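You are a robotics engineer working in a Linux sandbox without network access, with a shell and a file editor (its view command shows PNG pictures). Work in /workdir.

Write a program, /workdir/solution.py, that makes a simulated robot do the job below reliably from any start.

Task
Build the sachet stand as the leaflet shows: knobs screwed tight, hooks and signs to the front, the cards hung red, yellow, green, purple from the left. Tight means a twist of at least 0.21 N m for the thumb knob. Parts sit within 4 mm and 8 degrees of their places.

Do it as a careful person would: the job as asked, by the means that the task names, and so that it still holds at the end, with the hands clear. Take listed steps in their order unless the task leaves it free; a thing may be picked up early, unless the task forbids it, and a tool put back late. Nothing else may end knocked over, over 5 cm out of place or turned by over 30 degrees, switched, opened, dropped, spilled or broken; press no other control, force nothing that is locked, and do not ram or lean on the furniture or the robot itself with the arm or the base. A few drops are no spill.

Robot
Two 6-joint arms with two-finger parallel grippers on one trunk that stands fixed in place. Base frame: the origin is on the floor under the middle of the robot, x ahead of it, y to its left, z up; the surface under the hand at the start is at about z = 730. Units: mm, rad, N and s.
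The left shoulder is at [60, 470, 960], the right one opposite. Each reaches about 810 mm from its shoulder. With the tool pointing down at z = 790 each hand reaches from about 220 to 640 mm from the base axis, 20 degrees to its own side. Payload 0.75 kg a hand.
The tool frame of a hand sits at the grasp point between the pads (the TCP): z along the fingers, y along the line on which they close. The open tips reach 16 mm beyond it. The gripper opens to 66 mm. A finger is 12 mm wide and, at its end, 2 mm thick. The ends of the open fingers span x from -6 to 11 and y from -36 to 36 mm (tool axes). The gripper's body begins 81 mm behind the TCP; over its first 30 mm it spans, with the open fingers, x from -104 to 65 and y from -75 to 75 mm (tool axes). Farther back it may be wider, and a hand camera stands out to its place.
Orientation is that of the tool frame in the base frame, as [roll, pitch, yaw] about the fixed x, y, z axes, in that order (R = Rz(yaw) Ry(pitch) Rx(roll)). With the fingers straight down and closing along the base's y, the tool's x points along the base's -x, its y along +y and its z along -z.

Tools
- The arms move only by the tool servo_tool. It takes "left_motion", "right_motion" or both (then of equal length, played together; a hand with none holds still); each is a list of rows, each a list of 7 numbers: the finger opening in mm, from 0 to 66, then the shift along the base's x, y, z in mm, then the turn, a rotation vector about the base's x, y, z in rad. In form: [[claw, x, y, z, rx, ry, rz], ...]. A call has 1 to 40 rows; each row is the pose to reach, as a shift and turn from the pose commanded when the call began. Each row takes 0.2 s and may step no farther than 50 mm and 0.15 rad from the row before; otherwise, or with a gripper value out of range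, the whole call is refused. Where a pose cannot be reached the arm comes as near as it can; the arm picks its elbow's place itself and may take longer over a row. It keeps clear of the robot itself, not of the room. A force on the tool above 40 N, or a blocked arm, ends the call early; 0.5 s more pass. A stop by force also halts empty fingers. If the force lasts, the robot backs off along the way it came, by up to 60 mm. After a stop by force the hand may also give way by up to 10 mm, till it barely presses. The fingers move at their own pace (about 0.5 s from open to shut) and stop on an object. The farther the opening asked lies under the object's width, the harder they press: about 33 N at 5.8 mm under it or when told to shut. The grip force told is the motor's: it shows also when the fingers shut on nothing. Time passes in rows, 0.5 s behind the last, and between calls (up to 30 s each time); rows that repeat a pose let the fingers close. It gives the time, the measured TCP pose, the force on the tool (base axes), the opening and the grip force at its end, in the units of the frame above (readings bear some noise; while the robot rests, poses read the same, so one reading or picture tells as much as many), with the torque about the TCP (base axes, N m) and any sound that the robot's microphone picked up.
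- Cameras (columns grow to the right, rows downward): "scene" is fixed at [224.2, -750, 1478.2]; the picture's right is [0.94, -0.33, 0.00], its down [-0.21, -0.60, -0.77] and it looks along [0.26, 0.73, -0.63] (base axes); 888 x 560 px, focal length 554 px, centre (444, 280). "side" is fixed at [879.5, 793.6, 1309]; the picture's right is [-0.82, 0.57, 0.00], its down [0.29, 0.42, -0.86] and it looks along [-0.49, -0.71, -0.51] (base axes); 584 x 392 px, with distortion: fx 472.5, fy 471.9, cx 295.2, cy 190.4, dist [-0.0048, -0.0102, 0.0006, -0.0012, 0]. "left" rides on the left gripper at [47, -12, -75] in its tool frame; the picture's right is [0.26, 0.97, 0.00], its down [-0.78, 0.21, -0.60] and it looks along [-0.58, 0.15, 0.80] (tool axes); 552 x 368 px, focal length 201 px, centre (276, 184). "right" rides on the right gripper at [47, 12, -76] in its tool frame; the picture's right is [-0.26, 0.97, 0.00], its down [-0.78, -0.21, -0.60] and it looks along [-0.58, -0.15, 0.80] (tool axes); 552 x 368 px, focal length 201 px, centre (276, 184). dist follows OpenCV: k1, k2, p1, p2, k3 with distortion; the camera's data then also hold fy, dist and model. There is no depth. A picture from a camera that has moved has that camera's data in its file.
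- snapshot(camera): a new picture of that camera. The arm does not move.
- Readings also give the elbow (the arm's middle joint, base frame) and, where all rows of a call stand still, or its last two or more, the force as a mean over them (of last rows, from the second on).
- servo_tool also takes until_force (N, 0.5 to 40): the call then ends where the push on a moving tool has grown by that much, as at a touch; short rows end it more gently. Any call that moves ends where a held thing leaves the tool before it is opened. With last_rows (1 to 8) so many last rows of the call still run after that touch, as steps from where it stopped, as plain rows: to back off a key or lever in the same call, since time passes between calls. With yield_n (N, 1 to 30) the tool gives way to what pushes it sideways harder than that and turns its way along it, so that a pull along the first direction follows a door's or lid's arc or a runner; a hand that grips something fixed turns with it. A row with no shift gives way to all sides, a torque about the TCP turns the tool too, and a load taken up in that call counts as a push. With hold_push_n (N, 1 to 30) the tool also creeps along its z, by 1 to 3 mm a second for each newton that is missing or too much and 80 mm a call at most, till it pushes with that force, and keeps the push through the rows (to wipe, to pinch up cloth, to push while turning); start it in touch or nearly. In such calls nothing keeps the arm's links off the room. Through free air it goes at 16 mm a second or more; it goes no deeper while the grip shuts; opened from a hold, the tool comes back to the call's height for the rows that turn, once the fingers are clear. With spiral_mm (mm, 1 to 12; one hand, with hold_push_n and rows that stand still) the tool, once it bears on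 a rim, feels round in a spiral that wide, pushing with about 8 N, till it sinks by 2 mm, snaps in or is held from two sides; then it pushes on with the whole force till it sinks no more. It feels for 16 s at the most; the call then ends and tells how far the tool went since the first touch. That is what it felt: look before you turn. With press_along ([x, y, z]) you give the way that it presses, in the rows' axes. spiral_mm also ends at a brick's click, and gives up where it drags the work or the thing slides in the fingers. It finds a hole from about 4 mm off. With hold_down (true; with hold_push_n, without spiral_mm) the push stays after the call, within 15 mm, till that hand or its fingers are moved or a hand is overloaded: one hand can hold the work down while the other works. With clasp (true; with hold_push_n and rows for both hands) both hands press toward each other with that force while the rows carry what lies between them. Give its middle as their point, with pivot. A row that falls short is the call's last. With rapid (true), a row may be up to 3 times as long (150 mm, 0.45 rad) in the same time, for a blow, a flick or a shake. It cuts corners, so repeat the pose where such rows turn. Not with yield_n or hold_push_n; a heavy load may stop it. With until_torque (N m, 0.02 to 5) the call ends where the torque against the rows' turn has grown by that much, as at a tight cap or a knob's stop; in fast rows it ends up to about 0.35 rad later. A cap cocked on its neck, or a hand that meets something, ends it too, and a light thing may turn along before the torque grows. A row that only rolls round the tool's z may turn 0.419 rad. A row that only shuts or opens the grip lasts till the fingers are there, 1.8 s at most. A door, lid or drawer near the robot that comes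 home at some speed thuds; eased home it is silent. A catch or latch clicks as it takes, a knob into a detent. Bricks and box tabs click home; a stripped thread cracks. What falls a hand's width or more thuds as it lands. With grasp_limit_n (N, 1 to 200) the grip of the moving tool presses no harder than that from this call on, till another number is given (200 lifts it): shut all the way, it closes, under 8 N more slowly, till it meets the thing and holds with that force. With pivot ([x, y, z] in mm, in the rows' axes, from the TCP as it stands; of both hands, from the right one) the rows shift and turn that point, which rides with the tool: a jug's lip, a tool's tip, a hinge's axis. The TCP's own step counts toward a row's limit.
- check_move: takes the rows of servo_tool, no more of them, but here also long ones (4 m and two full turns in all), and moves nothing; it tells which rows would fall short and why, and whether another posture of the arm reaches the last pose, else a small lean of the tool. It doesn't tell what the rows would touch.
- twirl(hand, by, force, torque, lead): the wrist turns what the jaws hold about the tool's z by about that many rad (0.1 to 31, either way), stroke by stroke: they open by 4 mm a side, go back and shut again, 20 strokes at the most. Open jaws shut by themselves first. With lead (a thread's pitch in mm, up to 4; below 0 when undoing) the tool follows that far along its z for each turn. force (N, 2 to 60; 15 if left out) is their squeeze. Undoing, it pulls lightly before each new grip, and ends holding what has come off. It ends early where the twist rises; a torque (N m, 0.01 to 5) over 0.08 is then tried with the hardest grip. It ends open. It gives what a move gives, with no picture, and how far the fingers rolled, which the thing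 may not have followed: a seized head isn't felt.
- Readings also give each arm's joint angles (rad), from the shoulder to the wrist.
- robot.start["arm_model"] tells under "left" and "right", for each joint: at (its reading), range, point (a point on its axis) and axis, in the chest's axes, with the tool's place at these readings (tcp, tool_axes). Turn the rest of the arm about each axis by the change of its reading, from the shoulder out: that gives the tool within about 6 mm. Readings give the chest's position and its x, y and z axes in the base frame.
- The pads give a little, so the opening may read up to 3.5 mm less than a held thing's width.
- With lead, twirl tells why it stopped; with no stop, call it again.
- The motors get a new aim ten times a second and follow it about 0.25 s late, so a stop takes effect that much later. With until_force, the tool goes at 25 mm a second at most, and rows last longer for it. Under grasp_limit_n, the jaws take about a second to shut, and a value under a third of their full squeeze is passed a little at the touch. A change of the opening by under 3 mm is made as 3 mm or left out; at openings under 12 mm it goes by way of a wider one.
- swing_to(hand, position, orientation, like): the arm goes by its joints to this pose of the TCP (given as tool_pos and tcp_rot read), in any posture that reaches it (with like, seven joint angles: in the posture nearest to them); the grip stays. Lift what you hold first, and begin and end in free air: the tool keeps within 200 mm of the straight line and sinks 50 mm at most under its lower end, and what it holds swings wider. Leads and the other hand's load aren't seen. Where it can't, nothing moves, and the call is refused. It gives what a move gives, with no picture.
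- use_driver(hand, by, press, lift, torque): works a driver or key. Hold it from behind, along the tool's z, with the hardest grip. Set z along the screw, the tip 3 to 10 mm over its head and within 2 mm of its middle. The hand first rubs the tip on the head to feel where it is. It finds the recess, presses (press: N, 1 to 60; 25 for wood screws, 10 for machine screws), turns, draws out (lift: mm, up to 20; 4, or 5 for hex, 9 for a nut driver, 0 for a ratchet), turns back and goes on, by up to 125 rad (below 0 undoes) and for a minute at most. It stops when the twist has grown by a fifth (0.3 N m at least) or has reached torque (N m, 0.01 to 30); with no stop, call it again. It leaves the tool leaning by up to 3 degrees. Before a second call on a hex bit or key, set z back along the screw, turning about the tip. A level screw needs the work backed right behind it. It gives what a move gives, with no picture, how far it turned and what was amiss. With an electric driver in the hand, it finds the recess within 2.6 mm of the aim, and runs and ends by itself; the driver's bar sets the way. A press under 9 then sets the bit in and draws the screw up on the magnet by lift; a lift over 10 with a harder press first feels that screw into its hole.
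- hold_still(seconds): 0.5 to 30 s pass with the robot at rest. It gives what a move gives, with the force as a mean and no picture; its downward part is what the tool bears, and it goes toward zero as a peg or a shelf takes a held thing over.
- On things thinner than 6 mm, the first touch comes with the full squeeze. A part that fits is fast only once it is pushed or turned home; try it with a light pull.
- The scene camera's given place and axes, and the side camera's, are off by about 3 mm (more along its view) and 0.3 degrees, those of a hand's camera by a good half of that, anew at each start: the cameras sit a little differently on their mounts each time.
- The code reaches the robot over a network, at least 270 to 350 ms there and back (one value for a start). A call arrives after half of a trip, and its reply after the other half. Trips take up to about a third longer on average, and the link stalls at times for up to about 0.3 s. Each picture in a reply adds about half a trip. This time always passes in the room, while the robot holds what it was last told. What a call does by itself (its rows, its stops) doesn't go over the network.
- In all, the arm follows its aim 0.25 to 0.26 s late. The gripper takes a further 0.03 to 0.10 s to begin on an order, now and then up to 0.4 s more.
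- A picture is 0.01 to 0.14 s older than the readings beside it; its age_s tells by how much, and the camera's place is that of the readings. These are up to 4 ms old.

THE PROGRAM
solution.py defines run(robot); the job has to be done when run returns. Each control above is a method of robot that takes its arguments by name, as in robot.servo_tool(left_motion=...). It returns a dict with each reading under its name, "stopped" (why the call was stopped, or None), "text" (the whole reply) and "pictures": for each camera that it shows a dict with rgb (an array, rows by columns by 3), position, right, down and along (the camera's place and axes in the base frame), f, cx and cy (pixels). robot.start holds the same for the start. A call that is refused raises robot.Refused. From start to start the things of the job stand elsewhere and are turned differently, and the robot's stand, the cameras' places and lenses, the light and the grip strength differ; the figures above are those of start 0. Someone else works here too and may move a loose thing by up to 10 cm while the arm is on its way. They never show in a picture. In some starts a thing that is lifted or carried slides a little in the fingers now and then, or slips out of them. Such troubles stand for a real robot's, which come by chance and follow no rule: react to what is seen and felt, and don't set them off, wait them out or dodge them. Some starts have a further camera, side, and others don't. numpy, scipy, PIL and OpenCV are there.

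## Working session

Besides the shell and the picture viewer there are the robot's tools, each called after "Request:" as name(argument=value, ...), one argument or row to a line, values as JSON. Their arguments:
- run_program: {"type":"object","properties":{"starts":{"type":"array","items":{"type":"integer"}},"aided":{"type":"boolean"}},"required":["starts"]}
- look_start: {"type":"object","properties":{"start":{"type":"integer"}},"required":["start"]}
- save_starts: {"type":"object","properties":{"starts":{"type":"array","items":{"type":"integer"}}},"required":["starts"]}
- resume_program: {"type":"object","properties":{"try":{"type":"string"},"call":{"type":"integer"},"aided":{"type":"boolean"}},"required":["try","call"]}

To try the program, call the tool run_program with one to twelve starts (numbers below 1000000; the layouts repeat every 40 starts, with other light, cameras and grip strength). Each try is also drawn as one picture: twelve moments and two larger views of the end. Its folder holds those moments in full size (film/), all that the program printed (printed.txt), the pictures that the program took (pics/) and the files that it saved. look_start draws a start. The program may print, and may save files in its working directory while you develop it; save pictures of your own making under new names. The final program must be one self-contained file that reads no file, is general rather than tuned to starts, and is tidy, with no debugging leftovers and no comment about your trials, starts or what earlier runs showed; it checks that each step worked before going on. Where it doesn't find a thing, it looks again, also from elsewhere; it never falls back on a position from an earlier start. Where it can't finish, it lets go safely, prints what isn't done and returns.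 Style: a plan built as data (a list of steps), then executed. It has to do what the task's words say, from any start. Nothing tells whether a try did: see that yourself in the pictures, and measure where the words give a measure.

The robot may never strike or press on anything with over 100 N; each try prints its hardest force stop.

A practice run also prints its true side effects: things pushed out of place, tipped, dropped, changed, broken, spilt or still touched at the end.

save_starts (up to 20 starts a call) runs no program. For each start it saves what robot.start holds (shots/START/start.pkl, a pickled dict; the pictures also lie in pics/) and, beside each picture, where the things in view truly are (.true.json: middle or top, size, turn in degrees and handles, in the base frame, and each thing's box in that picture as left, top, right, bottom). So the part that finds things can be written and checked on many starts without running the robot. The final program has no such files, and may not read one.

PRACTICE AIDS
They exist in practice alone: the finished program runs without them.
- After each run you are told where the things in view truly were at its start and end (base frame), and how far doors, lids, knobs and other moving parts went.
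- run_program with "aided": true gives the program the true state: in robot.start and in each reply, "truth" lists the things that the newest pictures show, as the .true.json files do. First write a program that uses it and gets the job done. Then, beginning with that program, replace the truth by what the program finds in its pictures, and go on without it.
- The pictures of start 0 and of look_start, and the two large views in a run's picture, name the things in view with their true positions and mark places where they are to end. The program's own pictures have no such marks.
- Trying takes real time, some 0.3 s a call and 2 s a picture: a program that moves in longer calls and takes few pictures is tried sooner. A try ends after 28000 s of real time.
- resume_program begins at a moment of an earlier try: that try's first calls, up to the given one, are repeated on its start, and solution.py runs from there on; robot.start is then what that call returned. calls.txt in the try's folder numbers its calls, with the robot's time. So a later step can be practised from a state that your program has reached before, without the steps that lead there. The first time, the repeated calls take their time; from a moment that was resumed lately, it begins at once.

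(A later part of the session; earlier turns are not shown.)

```bash
cd /workdir && cat src/g_arm.py; cat dev/ed.py; cat H
```

```text
# ---------------------------------------------------------------- one arm: its errors and its friction

OFFSET_DOUBT = rad([1.3, 1.3, 1.6, 3, 3, 3])
FLEX_DOUBT = rad([0, 1.0, 1.0, 0.8, 0.8, 0])
WANDER = rad([0.22, 0.22, 0.28, 0.5, 0.5, 0.5])
USUAL_FRICTION = rad([[0, 0, 0.15, 0], [0, 0, 0.3, 0.8], [0, 0, 0.2, 0.2], [0, 0, 0.15, 0], [0, 0, 0.17, 0], [0, 0, 0.1, 0]])
FRICTION_DOUBT = rad([[.04, 0, .07, 0], [.15, .8, .15, .5], [.12, .5, .1, .15], [.06, .25, .07, 0], [.08, .25, .07, 0], [.05, 0, .05, 0]])
SLIP = rad(0.17)
STIFFNESS = 1000.0 * np.array([150, 140, 150, 55, 60, 14])


def read_pose(reading, hand):
    return pose(reading[hand + "_tool_pos"], Rotation.from_euler("xyz", reading[hand + "_tcp_rot"]).as_matrix())


def camera_pose(data):
    return pose(data["position"], Rotation.from_matrix(np.c_[data["right"], data["down"], data["along"]]).as_matrix())


class Arm:
    """The readings q are off from the true joint angles by errors that the pictures bring to light.

    A moving joint comes to rest short of its command by its sag, plus or minus its play. Both have a fixed part and
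    one that grows with the load, and all four are learnt.
    """

    def __init__(self, hand, estimate, start):
        self.hand, self.tool, self.estimate = hand, hand + " tool", estimate
        self.columns = estimate.grow(np.r_[OFFSET_DOUBT, FLEX_DOUBT, WANDER, 1.5, 1.5, 1.5])
        self.errors = np.zeros(21)
        estimate.arms[self.tool] = self
        self.q, self.load = None, None
        self.read(start)
        self.command, self.in_step = read_pose(start, hand), False
        self.opening, self.held, self.grasp = min(self.gap, 66.0), None, 0.0
        self.friction, self.friction_doubt = USUAL_FRICTION.copy(), np.array([np.diag(d ** 2) for d in FRICTION_DOUBT])
        self.doubt_sag(0.6)

    def read(self, reading):
        angles = np.array(reading[self.hand + "_joint angles"])[[0, 1, 3, 4, 5, 6]]
        other = inverse(self.hand, read_pose(reading, self.hand))
        self.note(angles + (other - angles) / 2 * (np.abs(other - angles).max() < 0.01))
        self.gap, self.squeeze = reading[self.hand + "_finger_gap"], reading[self.hand + "_grasp_force"]
        self.force = np.array(reading[self.hand + "_wrist_force"])
        self.twist = -read_pose(reading, self.hand)[:3, 2] @ reading[self.hand + "_torque"]

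    def note(self, q):
        """Takes a new reading; the farther the joints went, the less is known of their passing errors."""
        if self.q is not None:
            way = np.abs(q - self.q)
            keep = np.exp(-(way.sum() / 6 + way) / 1.2 - 0.04 * np.minimum(way / rad(0.5), 1) - 0.002)
            rows, P = slice(self.columns.start + 12, self.columns.start + 18), self.estimate.P
            P[rows] *= keep[:, None]
            P[:, rows] *= keep
            P[rows, rows] += np.diag(WANDER ** 2 * (1 - keep ** 2))
            self.errors[12:18] *= keep
        self.q, self.load = q, gravity_load(self.hand, q)

    def deviation(self, load, errors):
        return errors[:6] + errors[6:12] * load + errors[12:18]

    def true_pose(self, step=None):
        errors = self.errors if step is None else self.errors + step[self.columns]
        return shifted(forward(self.hand, self.q + self.deviation(self.load, errors)), errors[18:])

    def twists(self):
        J = jacobian(self.hand, self.q + self.deviation(self.load, self.errors), -self.errors[18:])
        return np.hstack([J, J * self.load, J, np.eye(6)[:, :3]])

    def solve(self, T):
        """The readings at which the tool truly has this pose."""
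        q = inverse(self.hand, shifted(T, -self.errors[18:]))
        return q - self.deviation(gravity_load(self.hand, q), self.errors)

    def pose_at(self, q):
        return shifted(forward(self.hand, q + self.deviation(gravity_load(self.hand, q), self.errors)), self.errors[18:])

    def boxes(self, q, gap):
        """The room that the arm truly takes at these readings; the gripper's boxes come first."""
        upper, fore, tool = links(self.hand, q + self.deviation(self.load, self.errors))[:3]
        parts = [placed(tool, gripper_boxes(gap)), placed(fore, FOREARM_BOXES), placed(upper, UPPER_ARM_BOXES)]
        if self.held:
            parts.append(placed(tool @ self.estimate.relative(self.held, self.tool), SHAPES[self.held].boxes))
        return placed(pose(self.errors[18:]), np.concatenate(parts))

    def lead(self, q, way=0.0):
        """How far beyond these readings the command must lie for joints that go this way; for no way, to hold still."""
        load = gravity_load(self.hand, q)
        sag, loaded_sag, play, loaded_play = self.friction.T
        return sag + loaded_sag * load + way * np.maximum(play + loaded_play * np.abs(load), rad(0.04))

    def pressing(self, point, force):
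        """What to add to the joint commands for a point of the tool to press with this force."""
        return jacobian(self.hand, self.q, apply(forward(self.hand, self.q), point))[:3].T @ force / STIFFNESS

    def doubt_sag(self, degrees):
        """Forgets the fixed part of the sag, which also stands for any error in the command that is on record."""
        self.friction[:, 0], self.friction_doubt[:, 0], self.friction_doubt[:, :, 0] = 0, 0, 0
        self.friction_doubt[:, 0, 0] = FRICTION_DOUBT[:, 0] ** 2 + rad(degrees) ** 2

    def commands(self, path):
        """Joint commands under which the readings follow a path, and the way each joint was going at its end."""
        commands, way = [], np.zeros(6)
        steps = np.diff(path, axis=0, prepend=[self.q])
        moving = np.abs(steps).sum(0) > 0.6 * SLIP
        for q, step in zip(path, steps):
            way = np.where(moving & (np.abs(step) > 1e-5), np.sign(step), way)
            commands.append(q + self.lead(q, way))
        return commands, way

    def learn(self, before, command, way):
        """Corrects the friction figures by where a free move came to rest."""
        travel = self.q - before
        way = np.where((way == 0) & (np.abs(travel) > 0.4 * SLIP), np.sign(travel), way)
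        drift = min(np.abs(travel).sum(), 1) * (1 if self.in_step else 5) + 0.15
        for j in range(6):
            C = self.friction_doubt[j] + np.diag([drift * FRICTION_DOUBT[j, 0], 0, 0.2 * FRICTION_DOUBT[j, 2], 0]) ** 2
            a = np.array([1, self.load[j], way[j], way[j] * abs(self.load[j])])
            misfit = command[j] - self.q[j] - a @ self.friction[j]
            if way[j] and (abs(travel[j]) > 0.4 * SLIP or misfit * way[j] > 0):
                gain = C @ a / (a @ C @ a + SLIP ** 2)
                self.friction[j] += gain * np.clip(misfit, -rad(2), rad(2))
                C = C - np.outer(gain, a @ C)
            self.friction_doubt[j] = C
        if self.in_step:
            self.friction[:, 0] = np.clip(self.friction[:, 0], -2 * FRICTION_DOUBT[:, 0], 2 * FRICTION_DOUBT[:, 0])

    def fewest_joints(self, T, point, tolerance):
        """Readings that bring the tool near a close pose. Each joint that moves slips a little, so few are moved.

        The tolerance is a matrix that scales the misfit of the point and of the turn to one.
        """
        now = self.true_pose()
        wanted = tolerance @ np.r_[apply(T, point) - apply(now, point), difference(now, T)[1]]
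        J = tolerance @ jacobian(self.hand, self.q, apply(forward(self.hand, self.q), point))
        best, least = np.zeros(6), wanted @ wanted
        for code in range(1, 64):
            chosen = np.array([code >> j & 1 for j in range(6)], bool)
            step = np.zeros(6)
            step[chosen] = np.linalg.solve(J[:, chosen].T @ J[:, chosen] + 1e-3 * np.eye(chosen.sum()), J[:, chosen].T @ wanted)
            cost = np.sum((wanted - J @ step) ** 2) + SLIP ** 2 * np.sum(J[:, chosen] ** 2)
            if cost < least and np.abs(step[chosen]).min() > 0.8 * SLIP:
                best, least = step, cost
        return self.q + best, float(np.sqrt(wanted @ wanted))
def sub(f,a,b,n=1):
    f=f if '/' in f else __import__('glob').glob(f'/workdir/src/{f}_*.py')[0]
    s=open(f).read(); assert a in s,(f,a); open(f,'w').write(s.replace(a,b,n))
def cut(f,a,b,new):
    f=f if '/' in f else __import__('glob').glob(f'/workdir/src/{f}_*.py')[0]
    s=open(f).read(); i=s.index(a); j=s.index(b,i) if b else len(s); open(f,'w').write(s[:i]+new+s[j:])
#!/bin/bash
# H run start from to [grep -v pattern] [width]
awk -v f=$3 -v t=$4 '{c=$1; gsub(/\[/,"",c); if (c+0>=f && c+0<=t) print}' /workdir/runs/$(printf %03d $1)_start$2/log.txt | grep -av "${5:-  look }" | sed 's/the force on the tool passed its limit at/F/; s/(the readings.*//; s/ truth / /; s/  */ /g' | cut -c1-${6:-150}
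```

```bash
cd /workdir && ls runs | tail -30; grep -an "missed the card\|hung" runs/044_start*/log.txt runs/045_start*/log.txt | cut -c1-190 | head -40
```

```text
042_start35
042_start36
042_start6
042_start7
042_start9
043_start36
044_start43
044_start44
044_start45
044_start46
044_start47
044_start48
044_start49
044_start51
044_start52
044_start54
044_start62
044_start69
045_start44
045_start45
045_start46
045_start47
045_start48
045_start49
045_start51
045_start52
045_start54
045_start62
045_start69
045_start72
runs/044_start43/log.txt:837:[875 1862] hung [-0.5 0.7 2.4 | -0.2 -0.2 -0.4] sd 0.6 0.6 0.8 Fz 5
runs/044_start43/log.txt:867:[904 1941] hung [0.0 -0.4 2.2 | -0.3 -0.4 -0.1] sd 0.6 0.6 0.8 Fz -1
runs/044_start43/log.txt:898:[933 2014] hung [-0.0 0.3 2.3 | -0.2 -0.2 -0.1] sd 0.5 0.5 0.7 Fz -4
runs/044_start43/log.txt:928:[962 2095] hung [0.5 0.3 1.6 | -0.5 -0.7 -0.1] sd 0.4 0.4 0.6 Fz -2
runs/044_start47/log.txt:715:[689 1608] hung [-0.2 -1.0 1.5 | 0.4 0.4 0.1] sd 0.7 0.6 0.9 Fz -2
runs/044_start47/log.txt:750:[724 1692] hung [0.3 -0.1 2.6 | -0.1 0.2 -0.1] sd 0.6 0.7 0.8 Fz -7
runs/044_start47/log.txt:781:[753 1763] hung [1.0 -0.4 1.0 | -0.2 -0.6 0.3] sd 0.5 0.5 0.8 Fz -2
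runs/044_start47/log.txt:811:[783 1840] hung [0.3 -0.1 1.8 | -0.6 -0.5 -0.0] sd 0.3 0.3 0.7 Fz -1
runs/044_start49/log.txt:856:[885 1816] hung [0.2 0.3 -0.8 | 0.4 1.1 -0.2] sd 0.8 1.1 1.1 Fz 3
runs/044_start49/log.txt:896:[928 1906] !! hang the yellow card: the wire has missed the card's hole
runs/044_start49/log.txt:915:[945 1926] hung [0.9 0.3 2.2 | -0.4 0.2 -0.4] sd 0.3 0.3 0.4 Fz -5
runs/044_start54/log.txt:893:[918 1818] hung [0.3 0.3 2.1 | -0.2 -0.4 0.3] sd 0.2 0.2 0.5 Fz 3
runs/045_start52/log.txt:756:[838 1905] hung [-2.8 -1.9 -5.9 | 0.0 1.0 -0.0] sd 1.7 1.5 1.9 Fz -2
runs/045_start52/log.txt:787:[870 1988] hung [-0.2 -1.1 -4.3 | 0.3 0.8 0.3] sd 1.6 1.5 1.7 Fz 5
runs/045_start52/log.txt:818:[901 2070] !! hang the green card: the wire has missed the card's hole
runs/045_start52/log.txt:839:[920 2100] hung [-1.3 -0.6 -7.8 | 0.1 0.4 -0.0] sd 1.4 1.5 1.4 Fz 2
runs/045_start52/log.txt:865:[950 2183] hung [-1.9 -1.0 -5.9 | 0.1 0.5 -0.2] sd 1.3 1.4 1.4 Fz 2
runs/045_start52/log.txt:892:[984 2266] !! hang the purple card: the wire has missed the card's hole
runs/045_start52/log.txt:907:[1000 2293] hung [-0.1 -1.0 -6.8 | 0.2 0.3 0.6] sd 1.3 1.4 1.4 Fz 2
```

```bash
cd /workdir && sed -n 872,915p runs/044_start49/log.txt | cut -c1-210; echo; sed -n 735,756p runs/045_start52/log.txt | cut -c1-210;  sed -n 800,820p runs/045_start52/log.txt | cut -c1-210
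```

```text
[909 1879]   look right z3.1 h4:86/169 foot:97/210 plate:100/28 red:31/68 h2:76/42 bar:73/386 (0.2s)
[909 1879]   look left z1.6 yellow:82/88 (0.0s)
[909 1879]   look right z2.5 yellow:61/33 (0.0s)
[909 1879]   held yellow card in tool -10.6 -1.6 75.4 | y-92 t1 truth d[  1.7  -4.8 -15.3] y-91 t1 | ref  d[-0.9 -2.7 -0.1] y-90 t0
[912 1883]   look left z2.3 foot:90/166 red:84/74 p1:95/110 p2:100/19 h1:58/6 h2:83/36 h3:81/59 k1:84/13 bar:90/197 (0.1s)
[912 1883]   look right z1.9 h4:84/148 foot:80/178 plate:100/36 red:33/56 h1:100/8 bar:68/362 (0.2s)
[912 1883]   look left z0.9 yellow:85/88 (0.0s)
[912 1883]   look right z0.7 yellow:58/32 (0.0s)
[912 1883]   held yellow card in tool -11.1 -1.7 74.8 | y-92 t1 truth d[  1.8  -4.5 -16.2] y-91 t2 | ref  d[-0.9 -2.6 -0.2] y-90 t0
[917 1890]   look left z1.7 foot:90/161 red:87/74 p1:97/109 p2:89/19 h2:83/36 h3:79/55 k1:81/19 bar:91/205 (0.1s)
[917 1890]   look right z2.2 h4:87/145 foot:85/189 plate:100/36 red:48/60 h1:100/13 bar:68/355 (0.1s)
[917 1890]   look left z0.3 yellow:84/88 (0.0s)
[917 1890]   look right z0.5 yellow:60/33 (0.0s)
[917 1890]   held yellow card in tool -10.7 -1.8 75.0 | y-91 t1 truth d[  1.8  -4.2 -16. ] y-90 t2 | ref  d[-0.9 -2.6 -0.2] y-90 t0
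[922 1896]   look left z1.2 foot:89/162 red:91/74 p1:99/109 p2:95/20 h2:82/39 h3:83/55 k1:86/20 bar:89/202 (0.1s)
[922 1896]   look right z1.5 h4:87/141 foot:85/191 plate:97/36 red:47/59 h1:100/15 bar:70/351 (0.1s)
[922 1896]   look left z0.9 yellow:84/88 (0.0s)
[922 1896]   look right z0.5 yellow:62/29 (0.0s)
[922 1896]   held yellow card in tool -10.6 -1.9 75.6 | y-91 t1 truth d[  1.8  -4.4 -14.5] y-90 t2 | ref  d[-0.9 -2.6 -0.2] y-90 t0
[928 1906]   look left z1.2 foot:92/158 red:89/75 p1:99/109 p2:95/21 h2:79/39 h3:87/55 k1:82/19 bar:89/219 (0.1s)
[928 1906]   look right z2.0 h4:40/39 foot:71/95 plate:95/24 red:45/70 h1:90/95 bar:87/320 (0.2s)
[928 1906]   look left z0.6 yellow:87/96 (0.0s)
[928 1906]   look right z0.4 yellow:44/33 (0.0s)
[928 1906]   held yellow card in tool -10.2 -1.9 75.8 | y-91 t0 truth d[  0.7  -3.8 -14.9] y-90 t1 | ref  d[-0.8 -3.  -0.3] y-90 t0
[928 1906] !! hang the yellow card: the wire has missed the card's hole
[932 1912]   look scene z6.0 RT:98/369 LT:91/197 foot:93/252 plate:91/24 header:95/83 red:57/57 yellow:69/9 green:93/50 purple:91/58 p1:85/56 p2:80/20 h1:99/34 h2:73/45 h3:75/46 h4:89/41 k1:60/40 k2:75/28 bar:8
[933 1912]   look side z1.4 RT:88/12 LT:94/193 foot:83/5 red:80/15 green:100/20 p2:97/49 h1:84/19 h4:80/15 k2:71/23 bar:74/65 (0.1s)
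[937 1918]   witness far 160 tilt 75 toward 0 vs own 83 closing 16
[939 1918]   look left z2.5 foot:89/164 red:87/82 p1:98/113 p2:100/17 h2:81/33 h3:88/62 k1:84/13 bar:84/192 (0.2s)
[939 1918]   look right z3.1 h4:71/177 foot:92/190 plate:100/25 red:61/71 h2:71/46 bar:73/385 (0.2s)
[939 1918]   look left z1.0 yellow:83/98 (0.0s)
[939 1918]   look right z0.4 yellow:65/33 (0.0s)
[939 1918]   held yellow card in tool -10.4 -2.1 76.6 | y-91 t0 truth d[  1.6  -4.6 -13.9] y-90 t1 | ref  d[-0.6 -2.9 -0.1] y-90 t0
[942 1922]   look left z1.5 foot:89/167 red:87/80 p1:96/112 p2:94/19 h1:56/6 h2:84/33 h3:85/67 k1:84/13 bar:89/206 (0.1s)
[942 1922]   look right z2.0 h4:73/143 foot:78/178 plate:97/34 red:45/63 h1:94/18 bar:69/351 (0.2s)
[942 1922]   look left z0.7 yellow:79/97 (0.0s)
[942 1922]   look right z0.3 yellow:59/31 (0.0s)
[942 1922]   held yellow card in tool -10.7 -2.1 76.2 | y-91 t0 truth d[  2.   -4.1 -14.8] y-90 t1 | ref  d[-0.6 -2.8 -0.1] y-90 t0
[945 1926]   look left z1.7 foot:90/163 red:83/77 p1:97/110 p2:89/19 h1:48/7 h2:88/34 h3:92/64 k1:73/16 bar:84/220 (0.1s)
[945 1926]   look right z2.9 h4:57/43 foot:71/93 plate:95/23 red:9/68 h1:85/109 bar:84/319 (0.2s)
[945 1926]   look left z0.9 yellow:87/98 (0.0s)
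[945 1926]   look right z0.3 yellow:44/33 (0.0s)
[945 1926]   held yellow card in tool -10.2 -2.1 76.6 | y-92 t0 truth d[  1.   -4.2 -14.1] y-90 t1 | ref  d[-0.6 -3.  -0.1] y-90 t0
[945 1926] hung [0.9 0.3 2.2 | -0.4 0.2 -0.4] sd 0.3 0.3 0.4 Fz -5

[813 1820]   look left z1.1 h4:73/82 (0.0s)
[813 1820]   look right z0.8 h4:61/51 (0.0s)
[813 1820] seated hook 4 -0.1 0.0 0.5 est [328.  41. 954.] y-94 t2 truth d[4.5 1.  0.3] y-94 t3
[813 1820] == 16 hang the red card
[814 1820]   way red card 2.8 [('right', 1, 20, 'hook 4', 0)]
[819 1850]   look right z2.9 red:68/49 RT:96/233 header:100/42 yellow:83/72 green:74/77 purple:73/60 p1:97/89 (0.1s)
[819 1850]   verify red card 1.1 moved -2.8 -1.9 0.0 est [ 540. -327.  813.] y-86 t0 truth d[5.2 3.6 0.2] y-85 t0
[821 1854]   look right z2.6 red:89/56 RT:93/278 header:100/48 yellow:63/76 green:67/107 purple:76/63 p1:100/76 (0.1s)
[824 1860] took red card (540.4 -318.3 886.8 | -179.6 -19.9 94.3) gap 1.4 sq 33 F [ 3. -0. -2.]
[827 1867] lifted (541.3 -317.9 937.6 | -179.2 -20.0 94.2) gap 1.4 sq 33 F [ 1.  1. -5.]
[830 1891]   witness far 229 tilt 77 toward 30 vs own 92 closing 35
[832 1891]   look left z3.3 h4:56/29 foot:71/39 p2:72/50 h1:88/37 h3:80/28 k2:61/13 bar:71/232 (0.1s)
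[832 1891]   look right z4.0 h4:90/136 foot:95/108 p2:93/72 h1:88/35 h3:94/93 k2:82/131 bar:77/487 (0.2s)
[832 1891]   look left z1.6 red:87/108 (0.0s)
[832 1891]   look right z0.3 red:14/8 (0.0s)
[832 1891]   held red card in tool -30.8 0.3 68.5 | y-93 t1 truth d[2.8 0.9 1. ] y-93 t1 | ref  d[4.1 1.8 0.6] y-94 t0
[835 1896]   look left z1.4 h4:29/22 foot:81/26 h1:87/40 h3:77/29 bar:79/221 (0.1s)
[835 1896]   look right z1.7 h4:87/131 foot:94/95 p2:93/30 h3:80/62 k2:87/154 bar:76/357 (0.2s)
[835 1896]   look left z1.0 red:87/102 (0.0s)
[835 1896]   look right z0.0  (0.0s)
[835 1896]   held red card in tool -31.1 0.1 68.6 | y-94 t1 truth d[3.6 0.8 1.6] y-94 t2 | ref  d[4.2 2.  0.6] y-94 t0
[838 1905] hung [-2.8 -1.9 -5.9 | 0.0 1.0 -0.0] sd 1.7 1.5 1.9 Fz -2
[886 2025] lifted (535.7 -247.1 942.7 | 179.8 -0.1 -85.2) gap 1.4 sq 33 F [11.  5.  1.]
[889 2048]   witness far 227 tilt 75 toward -59 vs own 88 closing 124
[891 2048]   look left z3.9 h1:89/49 foot:84/46 red:100/5 yellow:88/66 p1:73/53 h2:100/7 h3:57/52 bar:71/117 (0.1s)
[891 2048]   look right z3.9 h1:87/123 foot:92/107 plate:100/11 yellow:75/36 h2:93/62 bar:85/449 (0.2s)
[891 2048]   look left z1.3 green:68/91 (0.0s)
[891 2048]   look right z1.9 green:68/93 (0.0s)
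[891 2048]   held green card in tool 15.6 0.0 75.8 | y-93 t1 truth d[5.  4.2 0.7] y-94 t1 | ref  d[3.9 2.7 0.2] y-94 t0
[894 2052]   look left z2.0 h1:89/40 foot:87/33 red:100/5 yellow:91/70 h2:100/6 h3:53/52 bar:69/106 (0.1s)
[894 2052]   look right z2.0 h1:92/128 foot:95/191 yellow:61/16 h2:75/77 bar:84/432 (0.1s)
[894 2052] SHIFTED green card
[894 2052]   look left z1.9 green:78/76 (0.0s)
[894 2052]   look right z4.4 green:66/93 (0.0s)
[894 2052]   held green card in tool 17.6 -1.5 67.5 | y-94 t3 truth d[ 3.1  6.6 -7.8] y-94 t1 | ref  d[3.7 2.9 0.2] y-94 t0
[897 2056]   look left z1.0 h1:85/34 foot:86/36 red:100/7 yellow:93/71 h2:100/7 h3:48/53 bar:66/104 (0.1s)
[897 2056]   look right z1.7 h1:83/142 foot:83/185 yellow:63/17 h2:67/47 bar:77/436 (0.2s)
[897 2056]   look left z1.0 green:80/77 (0.0s)
[897 2056]   look right z1.4 green:64/95 (0.0s)
[897 2056]   held green card in tool 18.1 -1.4 66.9 | y-93 t0 truth d[ 2.8  6.3 -8.1] y-94 t2 | ref  d[3.5 3.  0.2] y-94 t0
[901 2070] !! hang the green card: the wire has missed the card's hole
[904 2072]   look scene z4.8 RT:80/164 LT:96/342 foot:82/180 plate:47/19 red:60/62 yellow:63/41 green:91/36 purple:76/40 p1:90/30 p2:93/64 h1:90/33 h2:100/18 h3:75/36 h4:56/33 k1:77/8 k2:84/28 bar:77/156 (0.2s)
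[905 2072]   look side z3.6 RT:83/372 LT:89/89 foot:83/204 plate:25/20 header:83/49 red:37/17 yellow:35/64 green:70/32 purple:98/63 p1:100/88 p2:100/19 h1:64/39 h2:71/43 h3:63/33 h4:63/15 k1:35/34 k2:26/13 bar:
```

```bash
cd /workdir && grep -a "has been moved\|REFOUND" runs/04[45]_start*/log.txt | cut -c1-190 | head -50
```

```text
runs/044_start43/log.txt:[722 1550] REFOUND hook 2 left tray est [364. 269. 752.] y-84 t3 truth d[4.7 1.  2.1] y-83 t4
runs/044_start43/log.txt:[723 1550] !! put a hook into hole 2: the left tray has been moved
runs/044_start43/log.txt:[729 1558] REFOUND left tray None 
runs/044_start43/log.txt:[751 1600] REFOUND hook 2 left tray est [370. 267. 752.] y-82 t3 truth d[13.3  0.1  2.6] y-83 t1
runs/044_start43/log.txt:[752 1600] !! put a hook into hole 2: the left tray has been moved
runs/044_start43/log.txt:[758 1610] REFOUND left tray None 
runs/044_start43/log.txt:[772 1630] !! put a hook into hole 2: the left tray has been moved
runs/044_start43/log.txt:[779 1641] REFOUND left tray None 
runs/044_start45/log.txt:[53 131] !! bring the foot within reach: the foot has been moved
runs/044_start45/log.txt:[61 145] REFOUND foot None est [ 399. -150.  755.] y-44 t0 truth d[ 2.5  5.6 -0. ] y-44 t0
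runs/044_start46/log.txt:[16 40] !! find the parts on the right tray: the foot has been moved
runs/044_start46/log.txt:[22 47] REFOUND foot None est [487. -26. 755.] y10 t0 truth d[-2.9  1.5 -0.2] y10 t0
runs/044_start47/log.txt:[44 113] REFOUND foot None est [475.  63. 755.] y-35 t0 truth d[ 1.5 -3.5 -0.1] y-35 t0
runs/044_start47/log.txt:[104 212] !! bring the foot within reach: the foot has been moved
runs/044_start47/log.txt:[110 222] REFOUND foot None est [438. -19. 755.] y-34 t0 truth d[ 1.8 -3.5 -0.1] y-34 t0
runs/044_start47/log.txt:[890 2081] REFOUND green card hook 4 est [359. -34. 895.] y-85 t3 truth d[ 8.4 -3.4  1.6] y-87 t1
runs/044_start48/log.txt:[491 1099] !! screw the left knob tight: the foot has been moved
runs/044_start48/log.txt:[506 1150] REFOUND foot None est [ 314. -100.  755.] y-90 t0 truth d[ 8.8  1.2 -0.1] y-89 t0
runs/044_start48/log.txt:[541 1215] !! screw the left knob tight: the foot has been moved
runs/044_start48/log.txt:[549 1237] REFOUND foot None est [342. -94. 755.] y-89 t0 truth d[ 0.4 -0.2 -0.2] y-89 t0
runs/044_start48/log.txt:[585 1301] !! screw the left knob tight: the foot has been moved
runs/044_start48/log.txt:[597 1334] REFOUND foot None est [341. -92. 755.] y-88 t0 truth d[17.2  2.5  0. ] y-91 t0
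runs/044_start48/log.txt:[609 1362] REFOUND knob 1 post 2 est [388.  48. 959.] y-114 t2 truth d[ 0.4 -1.6  1.1] y134 t1
runs/044_start48/log.txt:[641 1415] !! screw the left knob tight: the foot has been moved
runs/044_start48/log.txt:[649 1435] REFOUND foot None est [360. -88. 755.] y-90 t0 truth d[ 8.4 -1.1 -0.1] y-93 t0
runs/044_start49/log.txt:[320 646] REFOUND bar left tray est [616. 324. 750.] y-3 t5 truth d[-2.3 -5.   0.4] y-3 t5
runs/044_start51/log.txt:[347 729] !! screw the right knob tight: the foot has been moved
runs/044_start51/log.txt:[354 739] REFOUND foot None est [302. -68. 755.] y-78 t0 truth d[ 0.9  1.2 -0.2] y-78 t0
runs/044_start51/log.txt:[386 791] !! screw the right knob tight: the foot has been moved
runs/044_start51/log.txt:[393 802] REFOUND foot None est [315. -62. 755.] y-72 t0 truth d[ 0.1  1.8 -0.2] y-72 t0
runs/044_start51/log.txt:[424 852] !! screw the right knob tight: the foot has been moved
runs/044_start51/log.txt:[431 862] REFOUND foot None est [369. -84. 755.] y-97 t0 truth d[-0.2  1.8 -0.1] y-97 t0
runs/044_start51/log.txt:[465 921] !! screw the right knob tight: the foot has been moved
runs/044_start51/log.txt:[472 931] REFOUND foot None est [ 416. -123.  755.] y-119 t0 truth d[0.4 1.  2.9] y-119 t1
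runs/044_start51/log.txt:[503 984] !! screw the right knob tight: the foot has been moved
runs/044_start51/log.txt:[532 1059] !! screw the right knob tight: the foot has been moved
runs/044_start52/log.txt:[44 100] !! bring the foot within reach: the foot has been moved
runs/044_start52/log.txt:[53 120] REFOUND foot None est [420. -58. 755.] y25 t0 truth d[ 3.3  2.1 -0.1] y25 t0
runs/044_start52/log.txt:[280 576] !! lay the cross bar on the posts: the left tray has been moved
runs/044_start52/log.txt:[286 584] REFOUND left tray None 
runs/044_start52/log.txt:[359 725] !! set the right knob on its stud: the right tray has been moved
runs/044_start52/log.txt:[365 734] REFOUND right tray None 
runs/044_start52/log.txt:[755 1550] REFOUND hook 2 left tray est [370. 273. 753.] y-88 t2 truth d[ 4.3 -0.   0. ] y-87 t5
runs/044_start52/log.txt:[774 1601] REFOUND hook 2 left tray est [370. 273. 753.] y-88 t3 truth d[ 4.1 -0.1 -0.1] y-87 t5
runs/044_start52/log.txt:[793 1659] REFOUND hook 2 left tray est [370. 273. 753.] y-88 t3 truth d[ 4.  -0.1 -0.1] y-87 t5
runs/044_start52/log.txt:[813 1704] REFOUND hook 2 left tray est [370. 273. 753.] y-88 t4 truth d[ 3.6  0.2 -0.1] y-87 t5
runs/044_start52/log.txt:[833 1742] REFOUND hook 2 left tray est [346. 260. 754.] y-80 t3 truth d[4.1 1.  1. ] y-80 t1
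runs/044_start52/log.txt:[853 1777] REFOUND hook 2 left tray est [333. 256. 754.] y-74 t2 truth d[3.7 0.4 1.3] y-74 t2
runs/044_start52/log.txt:[874 1812] REFOUND hook 2 left tray est [333. 256. 754.] y-75 t1 truth d[3.9 0.2 1.1] y-74 t2
runs/044_start52/log.txt:[888 1834] !! put a hook into hole 2: the left tray has been moved
```

```bash
cd /workdir && grep -a "has been moved" runs/045_start*/log.txt | cut -c1-150 | head -30; for s in 44 45 46 47 48 49 51 52 54 62 69 72; do echo "== $s"; grep -a "^\[.*== [345] " runs/045_start$s/log.txt | cut -c1-80; done 2>/dev/null | head -60
```

```text
runs/045_start44/log.txt:[19 51] !! find the parts on the right tray: the foot has been moved
runs/045_start44/log.txt:[271 701] !! lay the cross bar on the posts: the right tray has been moved
runs/045_start44/log.txt:[340 901] !! lay the cross bar on the posts: the foot has been moved
runs/045_start46/log.txt:[248 558] !! bring the foot within reach: the foot has been moved
runs/045_start46/log.txt:[267 600] !! bring the foot within reach: the foot has been moved
runs/045_start46/log.txt:[843 1869] !! screw the left knob tight: the foot has been moved
runs/045_start49/log.txt:[138 278] !! bring the foot within reach: the foot has been moved
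runs/045_start49/log.txt:[281 540] !! bring the foot within reach: the left tray has been moved
runs/045_start49/log.txt:[304 589] !! bring the foot within reach: the left tray has been moved
runs/045_start49/log.txt:[356 687] !! bring the foot within reach: the left tray has been moved
runs/045_start49/log.txt:[630 1359] !! stand the left post in its socket: the foot has been moved
runs/045_start49/log.txt:[659 1449] !! stand the left post in its socket: the foot has been moved
runs/045_start49/log.txt:[687 1535] !! stand the left post in its socket: the foot has been moved
runs/045_start49/log.txt:[714 1618] !! stand the left post in its socket: the foot has been moved
runs/045_start52/log.txt:[42 145] !! bring the foot within reach: the foot has been moved
runs/045_start52/log.txt:[954 2187] !! hang the purple card: the foot has been moved
runs/045_start62/log.txt:[47 157] !! bring the foot within reach: the right tray has been moved
runs/045_start62/log.txt:[195 443] !! bring the foot within reach: the left tray has been moved
== 44
[41 152] == 3 bring the foot within reach
[77 238] == 4 put the price plate into its holder
[117 330] == 5 stand the right post in its socket
== 45
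[27 77] == 3 bring the foot within reach
== 46
[25 67] == 3 bring the foot within reach
[294 652] == 4 put the price plate into its holder
[328 726] == 5 stand the right post in its socket
== 47
[25 66] == 3 bring the foot within reach
== 48
[27 66] == 3 bring the foot within reach
== 49
[27 66] == 3 bring the foot within reach
[366 706] == 4 put the price plate into its holder
[400 780] == 5 stand the right post in its socket
== 51
[25 55] == 3 bring the foot within reach
== 52
[29 120] == 3 bring the foot within reach
[153 373] == 4 put the price plate into its holder
[183 431] == 5 stand the right post in its socket
== 54
[25 57] == 3 bring the foot within reach
== 62
[25 59] == 3 bring the foot within reach
[230 505] == 4 put the price plate into its holder
[263 573] == 5 stand the right post in its socket
== 69
== 72
[25 71] == 3 bring the foot within reach
```

```bash
cd /workdir && cat dev/core.py | head -80; cat build.py; cat dev/dryall.py
```

```text
import glob as _g
exec(compile(''.join(open(f).read() for f in sorted(_g.glob('/workdir/src/[a-z]_*.py')))+'\n'+open('/workdir/dev/hooks.py').read(),'core','exec'))
SAVE[0]=False
def grid(ims,cols,out):
    h=max(i.shape[0] for i in ims); w=max(i.shape[1] for i in ims); M=np.zeros((-(-len(ims)//cols)*h,cols*w,3),np.uint8)
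    for k,i in enumerate(ims): M[k//cols*h:k//cols*h+i.shape[0],k%cols*w:k%cols*w+i.shape[1]]=i
    cv2.imwrite(out,M)
def label(im,t): cv2.putText(im,t,(3,14),0,0.5,(0,255,255),1); return im
def rundir(n): return _g.glob('/workdir/runs/%03d_*'%n)[0]
def replay(n,tag):
    d=rundir(n); c=load(_g.glob(f'{d}/o/{tag}*.pkl')[0]); x=c.extra
    f=_g.glob(f"{d}/pics/{x['call']:03d}_{x['camera']}.png")[0]
    data=dict(x['data'],rgb=cv2.imread(f)[:,:,::-1].copy())
    return c,c.picture(x['camera'],data),x['names']
"""python3 build.py            -> final solution.py
   python3 build.py dev/x.py   -> solution.py with the dev hooks and that experiment appended"""
import sys,glob
src=''.join(open(f).read() for f in sorted(glob.glob('/workdir/src/[a-z]_*.py')))
if len(sys.argv)>1: src+='\n\n'+open('/workdir/dev/hooks.py').read()+''.join('\n\n'+open(f).read() for f in sys.argv[1:] if f!='-')
compile(src,'solution.py','exec'); open('/workdir/solution.py','w').write(src); print(len(src.split('\n')),'lines')
exec(open('/workdir/dev/dry.py').read())
import sys,time
WIT='-w' in sys.argv; VERB[0]='-vv' in sys.argv
class D2(Dry):
    def verify(s,*a): return []
    def inspect(s): pass
    def urge(s,hand,path,*a): s.follow(hand,path if s.arms[hand].held else path[:-1])
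    def watch(s,*a,**k): return []
    def hang(s,hand,seat):
        s.travel(hand,s.on_wire(hand,seat.on,WIRE[2,1]-28)); s.call_witness(hand,seat); s.slide(hand,s.on_wire(hand,seat.on,HANG_Y,1.5))
    def roll_call(s,*a): pass
    def snap(s,camera): return s.picture(camera,s.robot.start['pictures'][camera])
    def call_witness(s,hand,seat):
        if WIT: t=time.time(); Dry.call_witness(s,hand,seat); s.note.append('w%.1f'%(time.time()-t) if s.witness else 'NOW')
    def settle(s,*a,**k): return 0
    def fingers(s,hand,opening,**k):
        a=s.arms[hand]; a.opening=opening; a.gap=opening if opening else (KINDS[kind_of(s.errand.name)].grips[s.errand.grip].width if s.errand else 31); return a.gap
    def insert(s,hand,seat):
        s.travel(hand,s.tool_for(hand,seat.frame(s.estimate)@seat.approach(20))); s.call_witness(hand,seat); s.slide(hand,s.tool_for(hand,seat.frame(s.estimate)))
    lay_bar=insert
    def lift(s,hand,snug,beyond=12): s.slide(hand,shifted(s.arms[hand].true_pose(),max(snug-3.5,0.1)*Z)); Dry.lift(s,hand,3.5*(snug>0),beyond)
    def screw(s,name):
        h=s.straddle(name); s.slide(h,backed(s.arms[h].true_pose(),45)); s.note.append('screw'+h[0].upper())
    def pick_up(s,names,goals,relays):
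        Dry.pick_up(s,names,goals,relays); e=s.errand; g=KINDS[kind_of(e.name)].grips[s.shunned[-1][2]].pose
        s.note.append('%s%s%d%s(%.0f)'%(short(e.name)[:3],e.hand[0].upper(),angle_between(g[:3,2],-Z),'*'*(KINDS[kind_of(e.name)].grips[s.shunned[-1][2]].cost>9)+'^'*(e.seat.on=='left tray'),min(s.costs))); s.costs=[]
    def way_for(s,*a,**k):
        r=Dry.way_for(s,*a,**k); s.costs.append(r[0]); return r
def true_loose(c):
    E=c.estimate; L=c.pose('left tray')
    for k in ('plate','header'): pass
def go(n,first=3):
    c=dry(n,D2); c.note=[]; c.costs=[]; t=time.time(); fails=[]
    for st_ in PLAN[first:-2]:
        try: st_.action(c,*st_.arguments)
        except Trouble as e:
            fails.append(f'{st_.title}: {e}'); 
            er=c.errand; c.errand=None
            for h,a in c.arms.items():
                if a.held: c.release(h,None)
                a.q=a.solve(leaning((260,-400*SIDE[h],1060)))
            if st_.action==Job.fit_bar:
                c.estimate.put('bar','foot',pose((0,30,208)),np.zeros(6)); c.fitted['bar']='bar'
            elif st_.action not in (Job.fit_sign,Job.fit_card,Job.tighten): break
        if st_.action==Job.bring_foot: c.note.append('foot(%.0f,%.0f,%.0f)'%(*c.foot_state()[:2],deg(c.foot_state()[2])))
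    print(n,'%.0fs'%(time.time()-t),' '.join(c.note) if '-v' in sys.argv else c.note[0],'FAIL' if fails else '',fails or '',flush=True); return c
if __name__=='__main__':
    for n in [int(a) for a in sys.argv[1:] if a.isdigit()]: go(n)
```

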